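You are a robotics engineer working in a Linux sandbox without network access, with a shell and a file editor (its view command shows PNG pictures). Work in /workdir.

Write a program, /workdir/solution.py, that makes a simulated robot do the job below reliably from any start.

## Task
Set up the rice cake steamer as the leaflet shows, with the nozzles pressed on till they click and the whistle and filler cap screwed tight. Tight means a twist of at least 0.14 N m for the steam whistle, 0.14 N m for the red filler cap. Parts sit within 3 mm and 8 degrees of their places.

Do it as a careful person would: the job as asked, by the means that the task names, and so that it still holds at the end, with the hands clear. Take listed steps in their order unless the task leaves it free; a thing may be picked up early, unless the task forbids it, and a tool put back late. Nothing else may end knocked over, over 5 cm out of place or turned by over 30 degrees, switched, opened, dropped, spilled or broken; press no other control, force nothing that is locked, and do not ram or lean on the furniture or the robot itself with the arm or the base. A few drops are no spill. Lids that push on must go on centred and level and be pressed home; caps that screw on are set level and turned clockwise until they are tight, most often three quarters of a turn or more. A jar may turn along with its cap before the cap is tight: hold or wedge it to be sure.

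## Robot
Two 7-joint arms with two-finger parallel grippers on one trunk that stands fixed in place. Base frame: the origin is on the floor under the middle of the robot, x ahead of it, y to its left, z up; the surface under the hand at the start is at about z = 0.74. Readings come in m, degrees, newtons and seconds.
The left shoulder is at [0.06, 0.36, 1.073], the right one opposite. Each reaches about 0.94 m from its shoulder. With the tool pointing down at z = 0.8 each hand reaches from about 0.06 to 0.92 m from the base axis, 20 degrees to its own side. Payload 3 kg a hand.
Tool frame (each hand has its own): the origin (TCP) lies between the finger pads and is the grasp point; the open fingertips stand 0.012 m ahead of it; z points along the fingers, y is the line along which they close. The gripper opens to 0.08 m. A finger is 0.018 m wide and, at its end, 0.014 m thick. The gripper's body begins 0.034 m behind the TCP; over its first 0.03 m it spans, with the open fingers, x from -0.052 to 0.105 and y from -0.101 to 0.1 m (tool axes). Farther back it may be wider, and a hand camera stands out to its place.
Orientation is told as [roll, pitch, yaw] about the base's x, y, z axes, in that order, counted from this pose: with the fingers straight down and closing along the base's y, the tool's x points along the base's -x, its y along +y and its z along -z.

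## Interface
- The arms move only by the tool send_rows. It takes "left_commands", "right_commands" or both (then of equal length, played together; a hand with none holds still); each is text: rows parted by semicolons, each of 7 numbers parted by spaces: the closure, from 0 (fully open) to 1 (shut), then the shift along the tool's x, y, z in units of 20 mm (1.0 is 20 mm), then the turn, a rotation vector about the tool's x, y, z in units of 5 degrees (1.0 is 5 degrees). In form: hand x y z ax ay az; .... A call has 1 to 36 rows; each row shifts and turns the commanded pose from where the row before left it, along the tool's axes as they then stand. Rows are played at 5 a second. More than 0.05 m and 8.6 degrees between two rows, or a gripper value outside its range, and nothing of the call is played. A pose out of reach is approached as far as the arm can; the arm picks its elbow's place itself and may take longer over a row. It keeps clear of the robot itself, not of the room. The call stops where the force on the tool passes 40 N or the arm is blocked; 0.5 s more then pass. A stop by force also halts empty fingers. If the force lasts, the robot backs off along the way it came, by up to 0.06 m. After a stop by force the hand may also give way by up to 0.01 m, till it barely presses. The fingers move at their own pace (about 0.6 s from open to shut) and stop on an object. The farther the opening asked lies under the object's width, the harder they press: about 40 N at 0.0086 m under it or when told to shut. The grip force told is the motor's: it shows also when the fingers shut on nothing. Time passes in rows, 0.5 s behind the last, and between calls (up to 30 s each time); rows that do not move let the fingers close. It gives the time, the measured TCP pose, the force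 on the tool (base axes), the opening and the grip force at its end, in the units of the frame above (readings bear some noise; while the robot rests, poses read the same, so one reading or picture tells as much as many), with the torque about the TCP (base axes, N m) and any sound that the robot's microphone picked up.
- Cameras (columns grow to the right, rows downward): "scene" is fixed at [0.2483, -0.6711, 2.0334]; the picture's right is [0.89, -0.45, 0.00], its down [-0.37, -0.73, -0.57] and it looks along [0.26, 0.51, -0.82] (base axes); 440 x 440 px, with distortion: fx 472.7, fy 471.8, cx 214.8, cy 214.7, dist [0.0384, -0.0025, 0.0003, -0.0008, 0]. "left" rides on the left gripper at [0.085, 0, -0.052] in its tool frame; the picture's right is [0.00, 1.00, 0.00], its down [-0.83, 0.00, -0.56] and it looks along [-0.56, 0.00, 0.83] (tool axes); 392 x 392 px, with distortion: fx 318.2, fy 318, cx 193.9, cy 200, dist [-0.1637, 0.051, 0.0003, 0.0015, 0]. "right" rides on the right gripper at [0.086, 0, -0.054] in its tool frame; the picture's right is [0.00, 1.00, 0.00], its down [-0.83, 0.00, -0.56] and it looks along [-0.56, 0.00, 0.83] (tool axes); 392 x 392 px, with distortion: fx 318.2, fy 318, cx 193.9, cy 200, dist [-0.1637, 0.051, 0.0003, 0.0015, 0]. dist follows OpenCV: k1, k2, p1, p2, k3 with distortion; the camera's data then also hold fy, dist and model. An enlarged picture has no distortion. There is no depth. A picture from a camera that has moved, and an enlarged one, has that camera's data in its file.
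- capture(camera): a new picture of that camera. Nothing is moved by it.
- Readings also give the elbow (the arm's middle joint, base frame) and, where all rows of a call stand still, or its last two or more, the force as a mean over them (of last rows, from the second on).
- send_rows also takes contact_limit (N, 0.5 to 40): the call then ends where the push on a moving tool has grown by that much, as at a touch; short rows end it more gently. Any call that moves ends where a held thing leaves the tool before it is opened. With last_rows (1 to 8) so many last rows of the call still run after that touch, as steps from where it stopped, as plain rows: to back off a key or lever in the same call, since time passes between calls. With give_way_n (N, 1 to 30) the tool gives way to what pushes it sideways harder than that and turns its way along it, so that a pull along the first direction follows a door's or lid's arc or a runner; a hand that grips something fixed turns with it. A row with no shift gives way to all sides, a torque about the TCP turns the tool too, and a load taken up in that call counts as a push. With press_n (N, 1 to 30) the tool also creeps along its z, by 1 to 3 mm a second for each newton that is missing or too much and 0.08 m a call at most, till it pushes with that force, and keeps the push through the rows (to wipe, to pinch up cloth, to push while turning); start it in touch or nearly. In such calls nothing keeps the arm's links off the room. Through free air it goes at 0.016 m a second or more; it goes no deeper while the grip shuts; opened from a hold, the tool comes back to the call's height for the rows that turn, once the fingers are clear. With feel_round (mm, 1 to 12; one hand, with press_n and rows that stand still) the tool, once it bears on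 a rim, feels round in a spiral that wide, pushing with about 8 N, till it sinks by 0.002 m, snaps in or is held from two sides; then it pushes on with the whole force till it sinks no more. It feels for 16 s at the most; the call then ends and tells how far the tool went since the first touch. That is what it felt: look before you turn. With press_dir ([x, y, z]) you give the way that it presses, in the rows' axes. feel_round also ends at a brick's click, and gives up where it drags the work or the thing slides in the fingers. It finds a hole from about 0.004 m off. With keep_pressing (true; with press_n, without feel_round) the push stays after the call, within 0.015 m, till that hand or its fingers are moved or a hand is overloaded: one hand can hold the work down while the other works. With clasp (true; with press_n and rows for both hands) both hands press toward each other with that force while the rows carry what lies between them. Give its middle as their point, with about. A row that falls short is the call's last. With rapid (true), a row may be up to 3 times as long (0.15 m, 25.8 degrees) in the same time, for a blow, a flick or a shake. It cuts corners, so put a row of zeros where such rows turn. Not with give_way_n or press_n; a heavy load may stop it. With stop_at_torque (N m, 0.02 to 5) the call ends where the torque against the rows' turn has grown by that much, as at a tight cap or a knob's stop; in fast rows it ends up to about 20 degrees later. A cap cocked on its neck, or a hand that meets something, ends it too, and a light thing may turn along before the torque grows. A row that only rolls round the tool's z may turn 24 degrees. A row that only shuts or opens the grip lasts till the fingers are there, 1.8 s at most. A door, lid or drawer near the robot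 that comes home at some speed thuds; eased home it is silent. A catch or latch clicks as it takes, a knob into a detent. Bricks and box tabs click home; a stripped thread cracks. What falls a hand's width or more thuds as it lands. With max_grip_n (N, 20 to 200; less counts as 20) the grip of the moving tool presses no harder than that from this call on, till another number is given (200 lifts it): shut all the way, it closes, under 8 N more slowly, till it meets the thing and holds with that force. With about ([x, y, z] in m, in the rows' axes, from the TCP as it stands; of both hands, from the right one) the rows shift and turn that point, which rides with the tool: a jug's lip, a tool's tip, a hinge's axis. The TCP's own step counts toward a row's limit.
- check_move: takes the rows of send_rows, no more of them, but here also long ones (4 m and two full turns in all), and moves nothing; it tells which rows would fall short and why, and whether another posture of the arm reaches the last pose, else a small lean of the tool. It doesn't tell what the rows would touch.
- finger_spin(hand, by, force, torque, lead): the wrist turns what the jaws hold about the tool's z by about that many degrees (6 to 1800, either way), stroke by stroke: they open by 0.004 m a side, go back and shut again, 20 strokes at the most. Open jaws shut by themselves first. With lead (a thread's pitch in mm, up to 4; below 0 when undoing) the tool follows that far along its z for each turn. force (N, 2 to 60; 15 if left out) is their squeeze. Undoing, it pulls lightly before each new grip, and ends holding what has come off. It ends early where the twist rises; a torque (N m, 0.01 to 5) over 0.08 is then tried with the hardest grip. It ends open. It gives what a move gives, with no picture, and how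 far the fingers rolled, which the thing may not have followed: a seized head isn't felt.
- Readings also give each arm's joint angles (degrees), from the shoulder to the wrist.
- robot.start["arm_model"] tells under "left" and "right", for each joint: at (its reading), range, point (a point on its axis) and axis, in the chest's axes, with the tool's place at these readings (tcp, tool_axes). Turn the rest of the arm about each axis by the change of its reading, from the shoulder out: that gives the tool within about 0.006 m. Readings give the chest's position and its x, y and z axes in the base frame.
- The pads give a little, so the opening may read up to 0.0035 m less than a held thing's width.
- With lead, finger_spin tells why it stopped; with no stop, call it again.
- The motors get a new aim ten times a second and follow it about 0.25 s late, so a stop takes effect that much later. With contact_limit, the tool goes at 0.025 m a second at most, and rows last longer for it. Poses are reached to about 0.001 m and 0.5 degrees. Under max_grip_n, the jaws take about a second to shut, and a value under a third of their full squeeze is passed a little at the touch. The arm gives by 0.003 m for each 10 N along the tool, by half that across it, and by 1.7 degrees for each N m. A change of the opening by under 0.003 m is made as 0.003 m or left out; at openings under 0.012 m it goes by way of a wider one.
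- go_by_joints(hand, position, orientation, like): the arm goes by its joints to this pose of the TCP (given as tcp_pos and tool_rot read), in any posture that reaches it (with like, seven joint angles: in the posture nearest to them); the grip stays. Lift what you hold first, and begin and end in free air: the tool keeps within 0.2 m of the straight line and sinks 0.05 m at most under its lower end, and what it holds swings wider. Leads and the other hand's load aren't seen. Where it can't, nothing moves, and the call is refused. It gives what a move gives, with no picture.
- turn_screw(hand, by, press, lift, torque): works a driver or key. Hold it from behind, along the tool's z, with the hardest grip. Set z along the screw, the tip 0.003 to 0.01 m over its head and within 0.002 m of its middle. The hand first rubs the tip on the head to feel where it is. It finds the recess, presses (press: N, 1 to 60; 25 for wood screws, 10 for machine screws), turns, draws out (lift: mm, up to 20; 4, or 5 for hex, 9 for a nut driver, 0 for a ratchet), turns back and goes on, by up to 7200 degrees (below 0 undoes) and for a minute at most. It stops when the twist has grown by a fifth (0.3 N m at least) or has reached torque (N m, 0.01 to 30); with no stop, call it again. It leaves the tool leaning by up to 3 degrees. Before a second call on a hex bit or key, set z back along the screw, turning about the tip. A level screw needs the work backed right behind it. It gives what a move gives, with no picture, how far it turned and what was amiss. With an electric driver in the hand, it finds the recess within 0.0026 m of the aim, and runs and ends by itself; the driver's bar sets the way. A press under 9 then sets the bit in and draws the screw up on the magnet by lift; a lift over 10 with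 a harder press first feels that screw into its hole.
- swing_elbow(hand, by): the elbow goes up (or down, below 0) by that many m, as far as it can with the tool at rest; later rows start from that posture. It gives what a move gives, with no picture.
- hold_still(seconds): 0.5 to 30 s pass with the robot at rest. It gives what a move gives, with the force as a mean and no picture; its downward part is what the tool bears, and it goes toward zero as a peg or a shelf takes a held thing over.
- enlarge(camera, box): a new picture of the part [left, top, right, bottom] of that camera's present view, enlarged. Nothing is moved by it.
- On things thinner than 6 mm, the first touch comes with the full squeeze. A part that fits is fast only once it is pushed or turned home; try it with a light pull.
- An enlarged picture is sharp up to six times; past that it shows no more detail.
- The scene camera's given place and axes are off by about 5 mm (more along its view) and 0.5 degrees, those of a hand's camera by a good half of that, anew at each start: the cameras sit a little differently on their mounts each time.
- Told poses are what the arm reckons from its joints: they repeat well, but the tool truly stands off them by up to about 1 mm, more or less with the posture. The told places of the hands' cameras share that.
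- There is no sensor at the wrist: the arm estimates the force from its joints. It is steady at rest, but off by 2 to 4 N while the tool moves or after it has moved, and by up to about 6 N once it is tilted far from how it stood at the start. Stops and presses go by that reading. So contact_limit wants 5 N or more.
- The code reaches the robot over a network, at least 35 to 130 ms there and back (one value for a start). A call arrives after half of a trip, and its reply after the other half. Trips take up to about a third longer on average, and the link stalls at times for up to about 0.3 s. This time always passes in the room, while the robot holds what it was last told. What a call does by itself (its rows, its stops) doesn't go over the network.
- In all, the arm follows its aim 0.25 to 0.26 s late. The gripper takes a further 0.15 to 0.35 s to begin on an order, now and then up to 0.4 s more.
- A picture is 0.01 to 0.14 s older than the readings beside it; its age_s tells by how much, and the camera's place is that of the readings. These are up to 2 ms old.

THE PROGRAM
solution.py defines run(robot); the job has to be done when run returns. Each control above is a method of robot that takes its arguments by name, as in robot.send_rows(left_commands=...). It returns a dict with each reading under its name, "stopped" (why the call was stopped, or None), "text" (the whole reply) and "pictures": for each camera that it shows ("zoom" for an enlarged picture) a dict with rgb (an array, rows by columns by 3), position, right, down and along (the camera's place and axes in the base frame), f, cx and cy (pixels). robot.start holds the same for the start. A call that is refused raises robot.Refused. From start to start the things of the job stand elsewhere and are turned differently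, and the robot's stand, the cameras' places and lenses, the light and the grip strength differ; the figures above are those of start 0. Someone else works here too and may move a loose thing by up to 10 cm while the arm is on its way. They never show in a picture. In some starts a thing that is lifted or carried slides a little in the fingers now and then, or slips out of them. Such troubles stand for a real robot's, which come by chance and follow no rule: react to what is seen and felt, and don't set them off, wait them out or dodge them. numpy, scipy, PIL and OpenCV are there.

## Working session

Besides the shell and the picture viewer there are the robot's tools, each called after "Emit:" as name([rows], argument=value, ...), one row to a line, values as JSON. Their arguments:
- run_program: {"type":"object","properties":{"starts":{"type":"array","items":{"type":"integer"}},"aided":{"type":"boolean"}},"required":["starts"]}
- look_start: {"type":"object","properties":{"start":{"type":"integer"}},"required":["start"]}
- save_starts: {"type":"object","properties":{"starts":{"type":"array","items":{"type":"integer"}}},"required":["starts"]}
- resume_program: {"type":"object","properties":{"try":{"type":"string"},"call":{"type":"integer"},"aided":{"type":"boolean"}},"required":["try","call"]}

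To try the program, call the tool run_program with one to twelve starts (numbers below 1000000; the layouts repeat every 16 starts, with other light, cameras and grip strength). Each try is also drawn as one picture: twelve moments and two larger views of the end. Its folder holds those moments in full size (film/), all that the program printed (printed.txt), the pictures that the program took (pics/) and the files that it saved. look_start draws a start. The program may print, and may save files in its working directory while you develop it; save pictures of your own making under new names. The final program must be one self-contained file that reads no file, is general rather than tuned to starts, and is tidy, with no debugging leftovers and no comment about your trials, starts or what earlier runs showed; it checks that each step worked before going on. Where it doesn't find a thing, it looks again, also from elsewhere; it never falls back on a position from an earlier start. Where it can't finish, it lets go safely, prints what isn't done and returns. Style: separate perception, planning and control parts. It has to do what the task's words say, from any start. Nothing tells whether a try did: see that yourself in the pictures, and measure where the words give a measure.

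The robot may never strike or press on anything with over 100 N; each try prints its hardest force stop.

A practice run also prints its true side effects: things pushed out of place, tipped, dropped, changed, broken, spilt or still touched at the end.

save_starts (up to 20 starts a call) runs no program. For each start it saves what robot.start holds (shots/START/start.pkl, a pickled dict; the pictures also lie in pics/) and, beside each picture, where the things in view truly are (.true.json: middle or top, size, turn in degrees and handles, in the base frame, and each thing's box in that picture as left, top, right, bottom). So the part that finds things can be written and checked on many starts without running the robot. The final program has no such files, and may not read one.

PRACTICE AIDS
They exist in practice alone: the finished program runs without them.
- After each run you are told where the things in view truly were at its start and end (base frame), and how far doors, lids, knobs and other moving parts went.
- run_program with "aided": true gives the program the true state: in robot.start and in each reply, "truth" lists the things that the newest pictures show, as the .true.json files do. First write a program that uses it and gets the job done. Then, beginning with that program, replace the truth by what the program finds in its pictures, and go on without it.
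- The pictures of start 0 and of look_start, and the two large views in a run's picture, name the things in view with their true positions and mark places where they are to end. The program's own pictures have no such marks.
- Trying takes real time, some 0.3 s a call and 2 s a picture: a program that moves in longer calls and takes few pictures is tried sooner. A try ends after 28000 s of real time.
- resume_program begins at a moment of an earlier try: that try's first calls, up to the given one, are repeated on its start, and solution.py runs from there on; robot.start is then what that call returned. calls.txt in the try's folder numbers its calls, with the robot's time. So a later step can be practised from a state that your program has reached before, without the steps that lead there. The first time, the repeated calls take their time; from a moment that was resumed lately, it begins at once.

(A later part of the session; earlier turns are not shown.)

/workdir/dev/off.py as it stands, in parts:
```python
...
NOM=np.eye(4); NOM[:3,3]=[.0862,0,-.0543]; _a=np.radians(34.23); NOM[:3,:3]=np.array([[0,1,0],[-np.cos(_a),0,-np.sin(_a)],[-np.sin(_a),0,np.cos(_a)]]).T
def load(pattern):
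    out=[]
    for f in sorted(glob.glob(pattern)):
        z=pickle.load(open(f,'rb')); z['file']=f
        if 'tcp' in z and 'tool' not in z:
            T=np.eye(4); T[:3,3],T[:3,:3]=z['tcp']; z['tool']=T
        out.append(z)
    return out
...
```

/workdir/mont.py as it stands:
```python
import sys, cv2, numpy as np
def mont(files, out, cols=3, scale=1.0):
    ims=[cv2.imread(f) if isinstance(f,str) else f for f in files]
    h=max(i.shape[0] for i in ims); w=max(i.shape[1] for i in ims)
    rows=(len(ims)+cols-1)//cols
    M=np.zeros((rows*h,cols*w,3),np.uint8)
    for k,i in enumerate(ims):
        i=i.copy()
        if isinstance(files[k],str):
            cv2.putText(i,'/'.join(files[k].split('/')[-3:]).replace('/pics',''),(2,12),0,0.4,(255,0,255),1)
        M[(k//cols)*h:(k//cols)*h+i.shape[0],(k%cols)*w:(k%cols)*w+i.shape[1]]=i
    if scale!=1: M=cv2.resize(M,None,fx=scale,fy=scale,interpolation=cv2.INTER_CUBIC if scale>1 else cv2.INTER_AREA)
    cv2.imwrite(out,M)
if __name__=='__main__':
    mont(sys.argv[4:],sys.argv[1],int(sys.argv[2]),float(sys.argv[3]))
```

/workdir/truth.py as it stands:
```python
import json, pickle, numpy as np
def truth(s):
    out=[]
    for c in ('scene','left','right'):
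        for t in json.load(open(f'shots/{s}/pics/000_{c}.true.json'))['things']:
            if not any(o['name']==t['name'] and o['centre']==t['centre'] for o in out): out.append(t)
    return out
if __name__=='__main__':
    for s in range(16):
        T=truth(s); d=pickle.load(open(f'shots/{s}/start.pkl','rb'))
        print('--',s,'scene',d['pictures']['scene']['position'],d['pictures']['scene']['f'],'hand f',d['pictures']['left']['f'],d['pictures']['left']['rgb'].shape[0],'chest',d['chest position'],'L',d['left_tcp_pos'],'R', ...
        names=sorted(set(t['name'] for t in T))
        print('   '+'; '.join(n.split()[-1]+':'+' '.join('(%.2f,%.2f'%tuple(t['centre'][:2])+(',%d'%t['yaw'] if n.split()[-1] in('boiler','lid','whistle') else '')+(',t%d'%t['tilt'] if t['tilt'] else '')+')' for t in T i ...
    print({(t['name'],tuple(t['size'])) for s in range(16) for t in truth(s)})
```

View /workdir/start0/pics/000_scene.png

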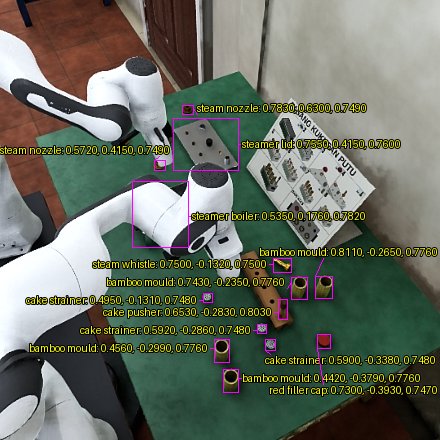

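```bash
cd /workdir; python3 truth.py | cut -c1-700; python3 mont.py tmp/a.png 4 1 runs/007_start6/z*_survey.png
```

```text
-- 0 scene [ 0.2483 -0.6711  2.0334] 472.7 hand f 318.2 392 chest [-0.0001, -0.0001, 1.073] L [0.5001, 0.2032, 1.0606] R [0.4853, -0.1823, 1.098]
   mould:(0.81,-0.27) (0.46,-0.30) (0.44,-0.38) (0.74,-0.23); pusher:(0.65,-0.28); strainer:(0.49,-0.13) (0.59,-0.29) (0.59,0.01) (0.59,-0.34); cap:(0.73,-0.39); nozzle:(0.57,0.41) (0.78,0.63) (0.64,0.52); whistle:(0.75,-0.13,114,t97); boiler:(0.54,0.18,-2); lid:(0.76,0.41,-90) z 0.74
-- 1 scene [-0.2277  0.9762  2.2903] 599.7 hand f 318.2 392 chest [0.0, -0.0, 1.0729] L [0.4172, 0.3098, 1.044] R [0.6238, -0.1585, 1.0319]
   mould:(0.43,0.07) (0.56,-0.22) (0.65,-0.17) (0.85,-0.06); pusher:(0.72,-0.25); strainer:(0.87,-0.13) (0.66,-0.07) (0.53,0.07) (0.79,-0.21); nozzle:(0.86,0.40) (0.48,0.36) (0.51,0.27) (0.54,0.54); whistle:(0.58,-0.10,-47,t97); boiler:(0.73,0.19,-70); lid:(0.84,0.58,-177) z 0.74
-- 2 scene [0.0292 1.1835 1.6979] 599.7 hand f 318.2 392 chest [0.0001, 0.0, 1.0731] L [0.5581, 0.3076, 1.0798] R [0.605, -0.2058, 1.064]
   mould:(0.75,0.04) (0.71,-0.31) (0.40,0.04) (0.92,-0.28); pusher:(0.61,-0.23); strainer:(0.84,-0.31) (0.56,-0.23) (0.73,0.10) (0.49,-0.07); nozzle:(0.34,0.25) (0.72,0.29) (0.50,0.39) (0.44,0.25); whistle:(0.66,-0.14,-47,t96); boiler:(0.58,0.19,92); lid:(0.70,0.57,149) z 0.74
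-- 3 scene [0.1405 1.0088 1.4465] 496.7 hand f 318.2 392 chest [-0.0001, 0.0001, 1.0731] L [0.5237, 0.3643, 1.0223] R [0.5133, -0.1689, 1.009]
   mould:(0.60,0.04) (0.46,-0.03) (0.56,-0.21) (0.72,-0.34); pusher:(0.67,-0.21); strainer:(0.52,-0.10) (0.62,-0.10) (0.79,-0.25); cap:(0.79,-0.02); nozzle:(0.58,0.45) (0.46,0.56) (0.51,0.46) (0.55,0.53); whistle:(0.82,0.09,97,t97); boiler:(0.55,0.24,31); lid:(0.72,0.60,86) z 0.74
-- 4 scene [0.1409 1.0473 1.6897] 599.7 hand f 318.2 392 chest [-0.0, -0.0001, 1.0733] L [0.5606, 0.1073, 1.0181] R [0.4143, -0.3138, 1.1031]
   mould:(0.75,-0.12) (0.55,-0.41) (0.76,-0.48) (0.53,-0.28); pusher:(0.65,-0.41); strainer:(0.63,-0.51) (0.73,-0.42) (0.85,-0.30) (0.75,-0.20); nozzle:(0.80,0.02) (0.67,0.23) (0.59,0.42) (0.41,0.29); whistle:(0.47,-0.19,-177,t97); boiler:(0.52,-0.04,158); lid:(0.84,0.40,-65) z 0.74
-- 5 scene [-0.119   1.2636  1.6098] 593.9 hand f 318.2 392 chest [0.0001, -0.0, 1.073] L [0.6279, 0.3042, 1.0364] R [0.6181, -0.1668, 1.0152]
   mould:(0.80,-0.17) (0.40,-0.05) (0.60,-0.07) (0.59,-0.02); pusher:(0.67,-0.21); strainer:(0.73,-0.15) (0.48,0.10) (0.74,0.11) (0.63,-0.24); nozzle:(0.71,0.41) (0.42,0.18) (0.56,0.62) (0.54,0.44); whistle:(0.74,0.18,169,t96); boiler:(0.61,0.19,-77); lid:(0.72,0.62,108) z 0.74
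-- 6 scene [0.2589 0.066  1.8957] 403.7 hand f 318.2 392 chest [-0.0001, -0.0001, 1.0728] L [0.483, 0.047, 1.0173] R [0.4676, -0.365, 1.0894]
   mould:(0.53,-0.19) (0.58,-0.27) (0.54,-0.12) (0.53,-0.47); pusher:(0.67,-0.36); strainer:(0.76,-0.18,t41) (0.54,-0.33) (0.53,-0.39) (0.72,-0.41); nozzle:(0.77,0.09) (0.61,0.24) (0.45,0.21) (0.58,0.50); whistle:(0.79,-0.24,161,t97); boiler:(0.50,0.02,-2); lid:(0.76,0.30,-88) z 0.733
-- 7 scene [0.185  1.2547 1.6285] 590.0 hand f 318.2 392 chest [0.0001, -0.0002, 1.073] L [0.4915, 0.2675, 1.0042] R [0.5252, -0.2298, 1.0473]
   mould:(0.74,-0.13) (0.40,0.01) (0.47,-0.03) (0.55,-0.35); pusher:(0.67,-0.35); strainer:(0.80,0.09) (0.48,-0.28) (0.75,-0.06) (0.62,-0.41); nozzle:(0.52,0.15) (0.51,0.61) (0.51,0.34) (0.69,0.30); whistle:(0.50,0.08,120,t97); boiler:(0.64,0.10,-87); lid:(0.82,0.49,-164) z 0.74
-- 8 scene [0.3109 0.9705 1.5058] 448.5 hand f 318.2 392 chest [0.0, 0.0001, 1.073] L [0.4867, 0.1662, 1.1052] R [0.6432, -0.2405, 1.0431]
   mould:(0.54,-0.04) (0.80,0.15) (0.53,-0.18) (0.43,-0.23); pusher:(0.66,-0.24); strainer:(0.71,-0.27) (0.86,-0.10) (0.64,-0.31) (0.81,-0.11); nozzle:(0.51,0.06) (0.55,0.39) (0.52,0.14) (0.40,0.22); whistle:(0.77,-0.11,72,t97); boiler:(0.63,0.16,-88); lid:(0.68,0.53,-91) z 0.74
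-- 9 scene [0.2444 0.8278 1.5102] 456.8 hand f 318.2 392 chest [0.0, -0.0, 1.073] L [0.6034, 0.1161, 1.0303] R [0.591, -0.3695, 1.0415]
   mould:(0.52,-0.34) (0.84,-0.40) (0.34,-0.12) (0.82,-0.31); pusher:(0.67,-0.36); strainer:(0.59,-0.45) (0.60,-0.17) (0.77,-0.24) (0.68,-0.43); nozzle:(0.59,0.35) (0.51,0.24) (0.43,0.44) (0.52,0.34); whistle:(0.48,-0.06,48,t97); boiler:(0.56,0.11,-175); lid:(0.74,0.42,76) z 0.74
-- 10 scene [0.1076 0.7185 1.4517] 448.8 hand f 318.2 392 chest [0.0001, 0.0, 1.0729] L [0.6492, 0.2291, 1.0474] R [0.4876, -0.3184, 1.0312]
   mould:(0.80,-0.16) (0.48,-0.20) (0.81,-0.34) (0.46,-0.10); pusher:(0.71,-0.40); strainer:(0.48,-0.01) (0.61,-0.52) (0.62,-0.21) (0.80,-0.41); nozzle:(0.79,0.10) (0.60,0.28) (0.56,0.39) (0.39,0.17); whistle:(0.88,-0.28,51,t97); boiler:(0.66,0.00,-90); lid:(0.82,0.38,50) z 0.74
-- 11 scene [0.146  0.4271 2.1695] 568.7 hand f 318.2 392 chest [0.0001, 0.0, 1.0729] L [0.6, 0.3295, 1.0235] R [0.5586, -0.1947, 1.0847]
   mould:(0.56,0.03) (0.52,-0.23) (0.77,-0.32) (0.89,-0.25); pusher:(0.66,-0.30); strainer:(0.80,-0.23) (0.58,-0.38) (0.55,-0.05) (0.75,-0.17); nozzle:(0.46,-0.01) (0.47,0.07) (0.58,0.33) (0.36,0.17); whistle:(0.65,0.04,91,t96); boiler:(0.67,0.20,178); lid:(0.76,0.48,54) z 0.74
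-- 12 scene [0.0662 1.2482 1.2652] 514.8 hand f 318.2 392 chest [-0.0002, -0.0001, 1.0729] L [0.604, 0.2628, 1.0635] R [0.6406, -0.2741, 1.0655]
   mould:(0.48,0.01) (0.82,-0.34) (0.36,-0.24) (0.75,-0.36); pusher:(0.67,-0.30); strainer:(0.54,-0.16) (0.90,-0.22) (0.73,-0.25,t90) (0.80,-0.26); nozzle:(0.63,0.36) (0.45,0.16) (0.48,0.53) (0.44,0.24); whistle:(0.74,-0.04,81,t97); boiler:(0.61,0.11,-92); lid:(0.85,0.44,170) z 0.736
-- 13 scene [ 0.0953 -0.7742  2.0119] 593.8 hand f 318.2 392 chest [-0.0, -0.0001, 1.073] L [0.636, 0.1038, 1.0897] R [0.4202, -0.3428, 1.0061]
   mould:(0.58,-0.23) (0.78,-0.42) (0.58,-0.43) (0.54,-0.54); pusher:(0.69,-0.42); strainer:(0.88,-0.37) (0.93,-0.30) (0.52,-0.34) (0.78,-0.49); nozzle:(0.63,0.43) (0.57,0.18) (0.71,0.46) (0.53,0.42); whistle:(0.86,-0.22,-99,t97); boiler:(0.62,-0.01,-5); lid:(0.86,0.34,-177) z 0.74
-- 14 scene [0.384  0.2157 1.8898] 422.3 hand f 318.2 392 chest [-0.0, 0.0003, 1.073] L [0.6195, 0.2765, 1.0792] R [0.6384, -0.2133, 1.0351]
   mould:(0.80,0.06) (0.80,-0.00) (0.49,-0.23) (0.81,-0.39); pusher:(0.68,-0.24); strainer:(0.51,-0.06) (0.59,0.00) (0.60,-0.14) (0.82,-0.13); nozzle:(0.64,0.39) (0.62,0.48) (0.58,0.57) (0.53,0.36); whistle:(0.79,0.17,-98,t97); boiler:(0.60,0.15,6); lid:(0.77,0.43,-81) z 0.74
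-- 15 scene [0.1956 0.8829 1.5318] 392.0 hand f 318.2 392 chest [-0.0001, -0.0001, 1.0731] L [0.65, 0.1962, 1.0665] R [0.5492, -0.3011, 1.1071]
   mould:(0.56,-0.05) (0.55,-0.38) (0.41,-0.16) (0.83,-0.27); pusher:(0.67,-0.33); strainer:(0.59,-0.22) (0.78,-0.20) (0.48,-0.12) (0.51,-0.28); nozzle:(0.59,0.26) (0.70,0.23) (0.75,0.35) (0.59,0.36); whistle:(0.71,-0.04,44,t97); boiler:(0.61,0.09,-179); lid:(0.68,0.57,68) z 0.74
{('steam nozzle', (0.042, 0.042, 0.019)), ('cake pusher', (0.018, 0.018, 0.118)), ('steamer boiler', (0.296, 0.134, 0.085)), ('steamer lid', (0.268, 0.138, 0.041)), ('steam whistle', (0.025, 0.025, 0.06)), ('bamboo mould', (0.038, 0.038, 0.072)), ('cake strainer', (0.026, 0.026, 0.017)), ('red filler cap', (0.033, 0.033, 0.014))}
```

View /workdir/tmp/a.png

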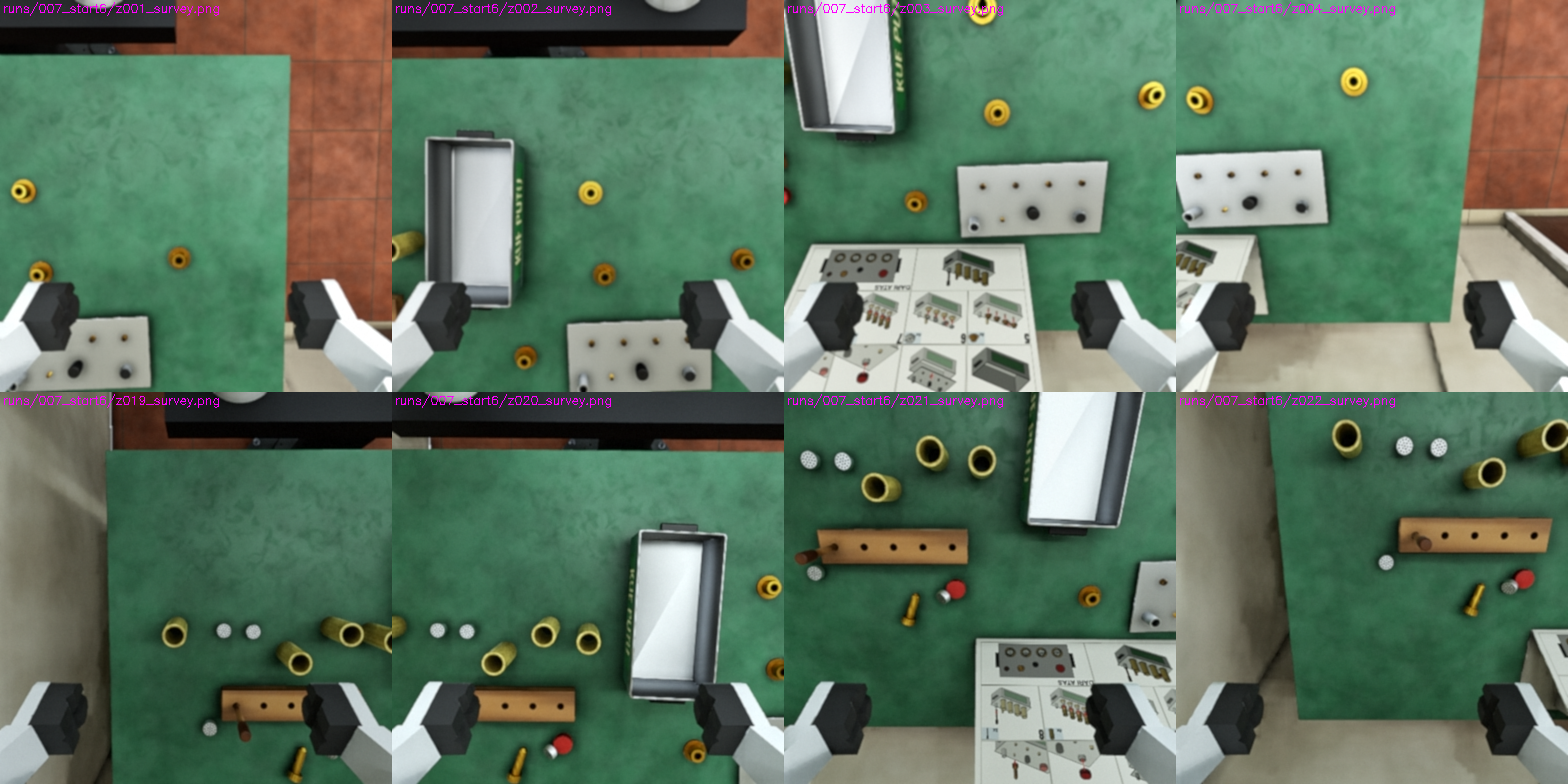

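```bash
cd /workdir; python3 -c "
import pickle
d=pickle.load(open('shots/0/start.pkl','rb'))
import pprint
m=d['arm_model']
print(m.keys())
for h in ('left','right'):
    print(h)
    for k,v in m[h].items():
        if isinstance(v,list) and isinstance(v[0],dict):
            for j in v: print('  ',j)
        else: print(k,v)
print(d['pictures']['left'].keys())
print([k for k in d.keys()])
"; cat t7.py; ls runs
```

```text
dict_keys(['left', 'right'])
left
at [12.82, -13.01, 6.48, 134.64, 1.84, 58.45, 18.16]
range [[-164.0, 164.0], [-99.0, 99.0], [-164.0, 164.0], [6.0, 174.0], [-164.0, 164.0], [-33.0, 179.0], [-209.0, 119.0]]
point [[0.06, 0.36, 0.0], [0.06, 0.36, 0.0], [-0.0094, 0.3758, 0.3079], [0.0664, 0.349, 0.3263], [0.4171, 0.2308, 0.1947], [0.4171, 0.2308, 0.1947], [0.5004, 0.2033, 0.0875]]
axis [[0.0, 0.0, -1.0], [0.222, 0.9751, 0.0], [0.2196, -0.05, -0.9743], [0.3278, 0.9444, 0.0254], [-0.8081, 0.2663, 0.5254], [0.3119, 0.9501, -0.002], [0.0031, 0.001, 1.0]]
slides [False, False, False, False, False, False, False]
tcp [0.5001, 0.2032, -0.0125]
tool_axes [[-1.0, 0.0002, 0.0031], [0.0002, 1.0, -0.001], [-0.0031, -0.001, -1.0]]
right
at [12.91, -16.31, 9.08, 132.13, 2.83, 64.04, 20.41]
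range [[-164.0, 164.0], [-99.0, 99.0], [-164.0, 164.0], [6.0, 174.0], [-164.0, 164.0], [-33.0, 179.0], [-209.0, 119.0]]
point [[0.06, -0.36, 0.0], [0.06, -0.36, 0.0], [-0.0265, -0.3798, 0.3033], [0.0468, -0.3497, 0.3262], [0.4028, -0.213, 0.232], [0.4028, -0.213, 0.232], [0.4852, -0.1824, 0.125]]
axis [[0.0, 0.0, 1.0], [-0.2235, 0.9747, 0.0], [-0.2738, -0.0628, 0.9597], [-0.3682, 0.9287, -0.0443], [0.8426, 0.3132, -0.4381], [-0.3483, 0.9374, 0.0001], [-0.0004, 0.0, -1.0]]
slides [False, False, False, False, False, False, False]
tcp [0.4852, -0.1824, 0.025]
tool_axes [[-1.0, 0.0003, 0.0004], [0.0003, 1.0, 0.0], [-0.0004, 0.0, -1.0]]
dict_keys(['position', 'right', 'down', 'along', 'f', 'cx', 'cy', 'fy', 'dist', 'model', 'age_s', 'rgb'])
['stopped', 'text', 'time', 'left_tcp_pos', 'left_tool_rot', 'left_wrist_force', 'left_moment', 'left_gripper_width', 'left_gripper_force', 'left_joint angles', 'left_elbow', 'right_tcp_pos', 'right_tool_rot', 'right_wrist_force', 'right_moment', 'right_gripper_width', 'right_gripper_force', 'right_joint angles', 'right_elbow', 'chest position', 'chest axes', 'pictures', 'arm_model']
import sys; sys.path.insert(0,'dev')
from meas import *
rack=Shape(boxes=[(-125,125,-28,28,0,21)],lines=rectangle(125,28,21),rings=[(x,0,21,6.5) for x in(-100,-50,0,50)])
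Vs=[V(z,4) for z in load('runs/007_start4/z*_survey.pkl')]
f=fit_edges(rack,shift(.661,-.305,.74)@turn(Z,-93),Vs[4:],freedom((5,5,5),(0,0,2)),search=.005,slack=.003); print(f.pose[:3,3]*1000,heading(f.pose[:3,0]),f.support)
V2=[V(z) for z in load('runs/005_start0/z*_pusher.pkl')+load('runs/007_start0/z*_cal_strainer.pkl')]
f=fit_edges(rack,shift(.658,-.183,.74)@turn(Z,-93),V2,freedom((5,5,5),(0,0,2)),search=.005,slack=.003); print(f.pose[:3,3]*1000,heading(f.pose[:3,0]),f.support)
report(rack,[(v,f.pose) for v in V2],.002,True)
board=Shape(boxes=[(0,297,-210,210,-3,0)],lines=[(0,-210,0,0,210,0),(0,-210,0,297,-210,0),(0,210,0,297,210,0)])
f=max((fit_edges(board,shift(.852,-.018,.745)@turn(Z,-3)@turn(Y,-a),Vs,freedom((9,9,9),(0,3,2)),search=.01,slack=.005) for a in range(40,70,3)),key=lambda f:f.support); print(f.pose,f.support,angle_between(f.pose[:3,2],Z))
report(board,[(v,f.pose) for v in Vs],.003)
z=load('runs/007_start4/z*scene.pkl')[0]; C=np.eye(4); C[:3,:3]=np.array([z['right'],z['down'],z['along']]).T; C[:3,3]=z['position']
board=Shape(boxes=[(0,297,-210,210,-3,0)],lines=[(0,-210,0,0,210,0),(297,-210,0,297,210,0),(0,-210,0,297,-210,0),(0,210,0,297,210,0)])
mont([draw(v,[(board,f.pose)],1) for v in (Vs[2],Vs[6],Vs[7],View(z,C))],'tmp/a.png',4,1)
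for z in load('runs/007_start4/z*.pkl'):
    if z['tag'][:3] in('sur','cal'): h=z['hand']; print(h,z['state'][h+'_tcp_pos'],z['state'][h+'_tool_rot'],z['state'][h+'_joint angles'])
002_start0
003_start12
003_start6
004_start0
005_start0
006_start4
007_start0
007_start4
007_start6
007_start9
```

```bash
cd /workdir; cat t6.py; grep -n "LID\|lid" t5.py t2.py | head -20; python3 -c "
import sys; sys.path.insert(0,'dev')
from off import *
for z in load('runs/007_start0/z00[1-9]*.pkl')[:8]: print(z['box'],z['f'],z['cx'],z['cy'],z['rgb'].shape,z['along'],[k for k in z if k not in ('rgb',)][:14])
"
```

```text
import sys; sys.path.insert(0,'dev')
from meas import *
Zs=load('runs/004_start0/z*_lid*.pkl'); Vs=[V(z) for z in Zs]
T=10
cones=sum((lathe([(6,T),(6,T+7),(4.5,T+9)],x,-32) for x in(-90,-30,30,90)),[])+lathe([(9,T),(11.5,T+12),(11.5,T+21),(9.5,T+23)],0,18)+lathe([(11.5,T),(11.5,T+8),(10,T+10)],-90,33)+lathe([(9.5,T),(9.5,T+31)],108,36)+lathe([(3.7,T),(3.7,T+8),(2.5,T+10)],55,33)
rings=[(x,-32,T+9,3.7) for x in(-90,-30,30,90)]+[(x,-32,T,6) for x in(-90,-30,30,90)]+[(-90,33,T+10,9.5),(-90,33,T,11.5),(108,36,T+31,9.5),(108,36,T+31,7.3),(108,36,T,9.5),(55,33,T,3.7),(0,18,T+22,11)]
lid=Shape(cones,[(-134,134,-69,69,T-1.5,T)],rings,rectangle(134,69,T))
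f=fit_edges(lid,shift(.7539,.4148,.7395)@turn(Z,-90),Vs,freedom((5,5,5),(0,0,2)),slack=.002); print(f.pose[:3,3]*1000,heading(f.pose[:3,0]),f.support)
obs=[(v,fit_edges(lid,f.pose,[v],freedom((1,1,0),axes=v.camera[:3,:3])).pose) for v in Vs]
report(lid,obs,.0015,xy=True)
ims=[draw(v,[(lid,p)],2) for v,p in obs[-2:]]
boiler=Shape(boxes=[(-132,132,-67,67,0,85)],lines=rectangle(132,67,85,6)+rectangle(129,64,85,6))
Vs=[V(z) for z in load('runs/005_start0/z*_boiler.pkl')]
f=fit_edges(boiler,shift(.535,.176,.74)@turn(Z,-2),Vs,freedom((5,5,5),(0,0,2)),slack=.002); print(f.pose[:3,3]*1000,heading(f.pose[:3,0]),f.support)
report(boiler,[(v,f.pose) for v in Vs],.0015)
ims+=[draw(Vs[0],[(boiler,f.pose)],2)]
z=load('runs/005_start0/z*lid_under.pkl')[0]; ims.append(cv2.resize(np.uint8(255*(z['rgb'][150:248,20:118,::-1]/255)**.5),None,fx=8,fy=8,interpolation=cv2.INTER_CUBIC)); print(z['f'])
mont(ims,'tmp/a.png',2,.9)
[0, 0, 392, 392] 282.4 194.7 200.4 (392, 392, 3) [ 0.08   0.004 -0.997] ['position', 'right', 'down', 'along', 'f', 'cx', 'cy', 'age_s', 'hand', 'box', 'tag', 'truth', 'state', 'tcp']
[0, 0, 392, 392] 282.4 194.7 200.4 (392, 392, 3) [ 0.069 -0.    -0.998] ['position', 'right', 'down', 'along', 'f', 'cx', 'cy', 'age_s', 'hand', 'box', 'tag', 'truth', 'state', 'tcp']
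[0, 0, 392, 392] 282.4 194.7 200.4 (392, 392, 3) [ 0.327  0.001 -0.945] ['position', 'right', 'down', 'along', 'f', 'cx', 'cy', 'age_s', 'hand', 'box', 'tag', 'truth', 'state', 'tcp']
[0, 0, 392, 392] 282.4 194.7 200.4 (392, 392, 3) [ 0.328 -0.001 -0.945] ['position', 'right', 'down', 'along', 'f', 'cx', 'cy', 'age_s', 'hand', 'box', 'tag', 'truth', 'state', 'tcp']
[162.19341465781932, 166.4914277790134, 228.19341465781932, 232.4914277790134] 1883.9 188.4 199.0 (392, 392, 3) [ 0.547 -0.149 -0.824] ['position', 'right', 'down', 'along', 'f', 'cx', 'cy', 'age_s', 'hand', 'box', 'tag', 'truth', 'state', 'tcp']
[155.0778743610315, 162.33764731971468, 231.01073171094168, 238.27050466962487] 1632.9 200.5 194.5 (392, 392, 3) [ 0.543 -0.147 -0.827] ['position', 'right', 'down', 'along', 'f', 'cx', 'cy', 'age_s', 'hand', 'box', 'tag', 'truth', 'state', 'tcp']
[155.32999145191866, 160.70604525288644, 231.57946798051455, 236.95552178148233] 1626.9 198.6 201.8 (392, 392, 3) [ 0.24  -0.511 -0.826] ['position', 'right', 'down', 'along', 'f', 'cx', 'cy', 'age_s', 'hand', 'box', 'tag', 'truth', 'state', 'tcp']
[158.24078846100315, 163.39777411962675, 234.45784125948427, 239.61482691810787] 1626.9 183.2 188.3 (392, 392, 3) [-0.24  -0.507 -0.828] ['position', 'right', 'down', 'along', 'f', 'cx', 'cy', 'age_s', 'hand', 'box', 'tag', 'truth', 'state', 'tcp']
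```

```bash
cd /workdir; python3 -c "
import sys; sys.path.insert(0,'dev')
from off import *
for z in load('runs/007_start0/z*_fing.pkl')[:4]+load('runs/007_start0/z*_hand.pkl')[:2]: print(np.round(z['box']),z['f'],z['cx'],z['cy'],z['rgb'].shape,z['along'], (z['tool']@NOM)[:3,2])
for s in (0,4,6,9):
  z=load('runs/007_start%d/z*_survey.pkl'%s)
  print([ (q['f'],q['cx'],q['cy']) for q in z[::4]])
"
python3 mont.py tmp/a.png 4 1 runs/005_start0/z*_held.png runs/005_start0/z*_pre.png; ls runs/005_start0 | head -70 | tr '\n' ' '
```

```text
[  0. 262. 106. 382.] 888.7 624.5 -176.7 (392, 392, 3) [ 0.564  0.002 -0.826] [ 0.563  0.002 -0.827]
[282. 262. 392. 382.] 892.8 -238.7 -177.2 (392, 392, 3) [ 0.564  0.002 -0.826] [ 0.563  0.002 -0.827]
[ 35. 262. 155. 382.] 906.8 500.1 -178.4 (392, 392, 3) [ 0.563  0.006 -0.826] [ 0.563  0.007 -0.827]
[233. 262. 353. 382.] 912.4 -108.4 -179.5 (392, 392, 3) [ 0.563  0.006 -0.826] [ 0.563  0.007 -0.827]
[ 65. 105. 325. 365.] 447.0 195.3 141.5 (392, 392, 3) [0.001 1.    0.   ] [0.002 1.    0.001]
[125. 131. 264. 269.] 885.1 193.7 196.1 (392, 392, 3) [0.001 1.    0.   ] [0.002 1.    0.001]
[(282.4, 194.7, 200.4), (282.4, 194.7, 200.4)]
[(282.4, 194.7, 200.4), (282.4, 194.7, 200.4)]
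[(282.4, 194.7, 200.4), (282.4, 194.7, 200.4)]
[(282.4, 194.7, 200.4), (282.4, 194.7, 200.4)]
calls.txt film film.png pics printed.txt solution.py z001_nozzle.pkl z001_nozzle.png z002_nozzle.pkl z002_nozzle.png z003_nozzle.pkl z003_nozzle.png z004_nozzle_pre.pkl z004_nozzle_pre.png z005_nozzle_held.pkl z005_nozzle_held.png z006_nozzle_under.pkl z006_nozzle_under.png z007_lid_pre.pkl z007_lid_pre.png z008_lid_held.pkl z008_lid_held.png z009_lid_under.pkl z009_lid_under.png z010_boiler.pkl z010_boiler.png z011_boiler.pkl z011_boiler.png z012_boiler.pkl z012_boiler.png z013_strainer.pkl z013_strainer.png z014_strainer.pkl z014_strainer.png z015_strainer.pkl z015_strainer.png z016_strainer_pre.pkl z016_strainer_pre.png z017_strainer_held.pkl z017_strainer_held.png z018_strainer_under.pkl z018_strainer_under.png z019_mould.pkl z019_mould.png z020_mould.pkl z020_mould.png z021_mould.pkl z021_mould.png z022_mould_pre.pkl z022_mould_pre.png z023_mould_held.pkl z023_mould_held.png z024_mould_under.pkl z024_mould_under.png z025_cap.pkl z025_cap.png z026_cap.pkl z026_cap.png z027_cap.pkl z027_cap.png z028_cap_pre.pkl z028_cap_pre.png z029_cap_held.pkl z029_cap_held.png z030_cap_under.pkl z030_cap_under.png z031_pusher.pkl z031_pusher.png z032_pusher.pkl z032_pusher.png 
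```

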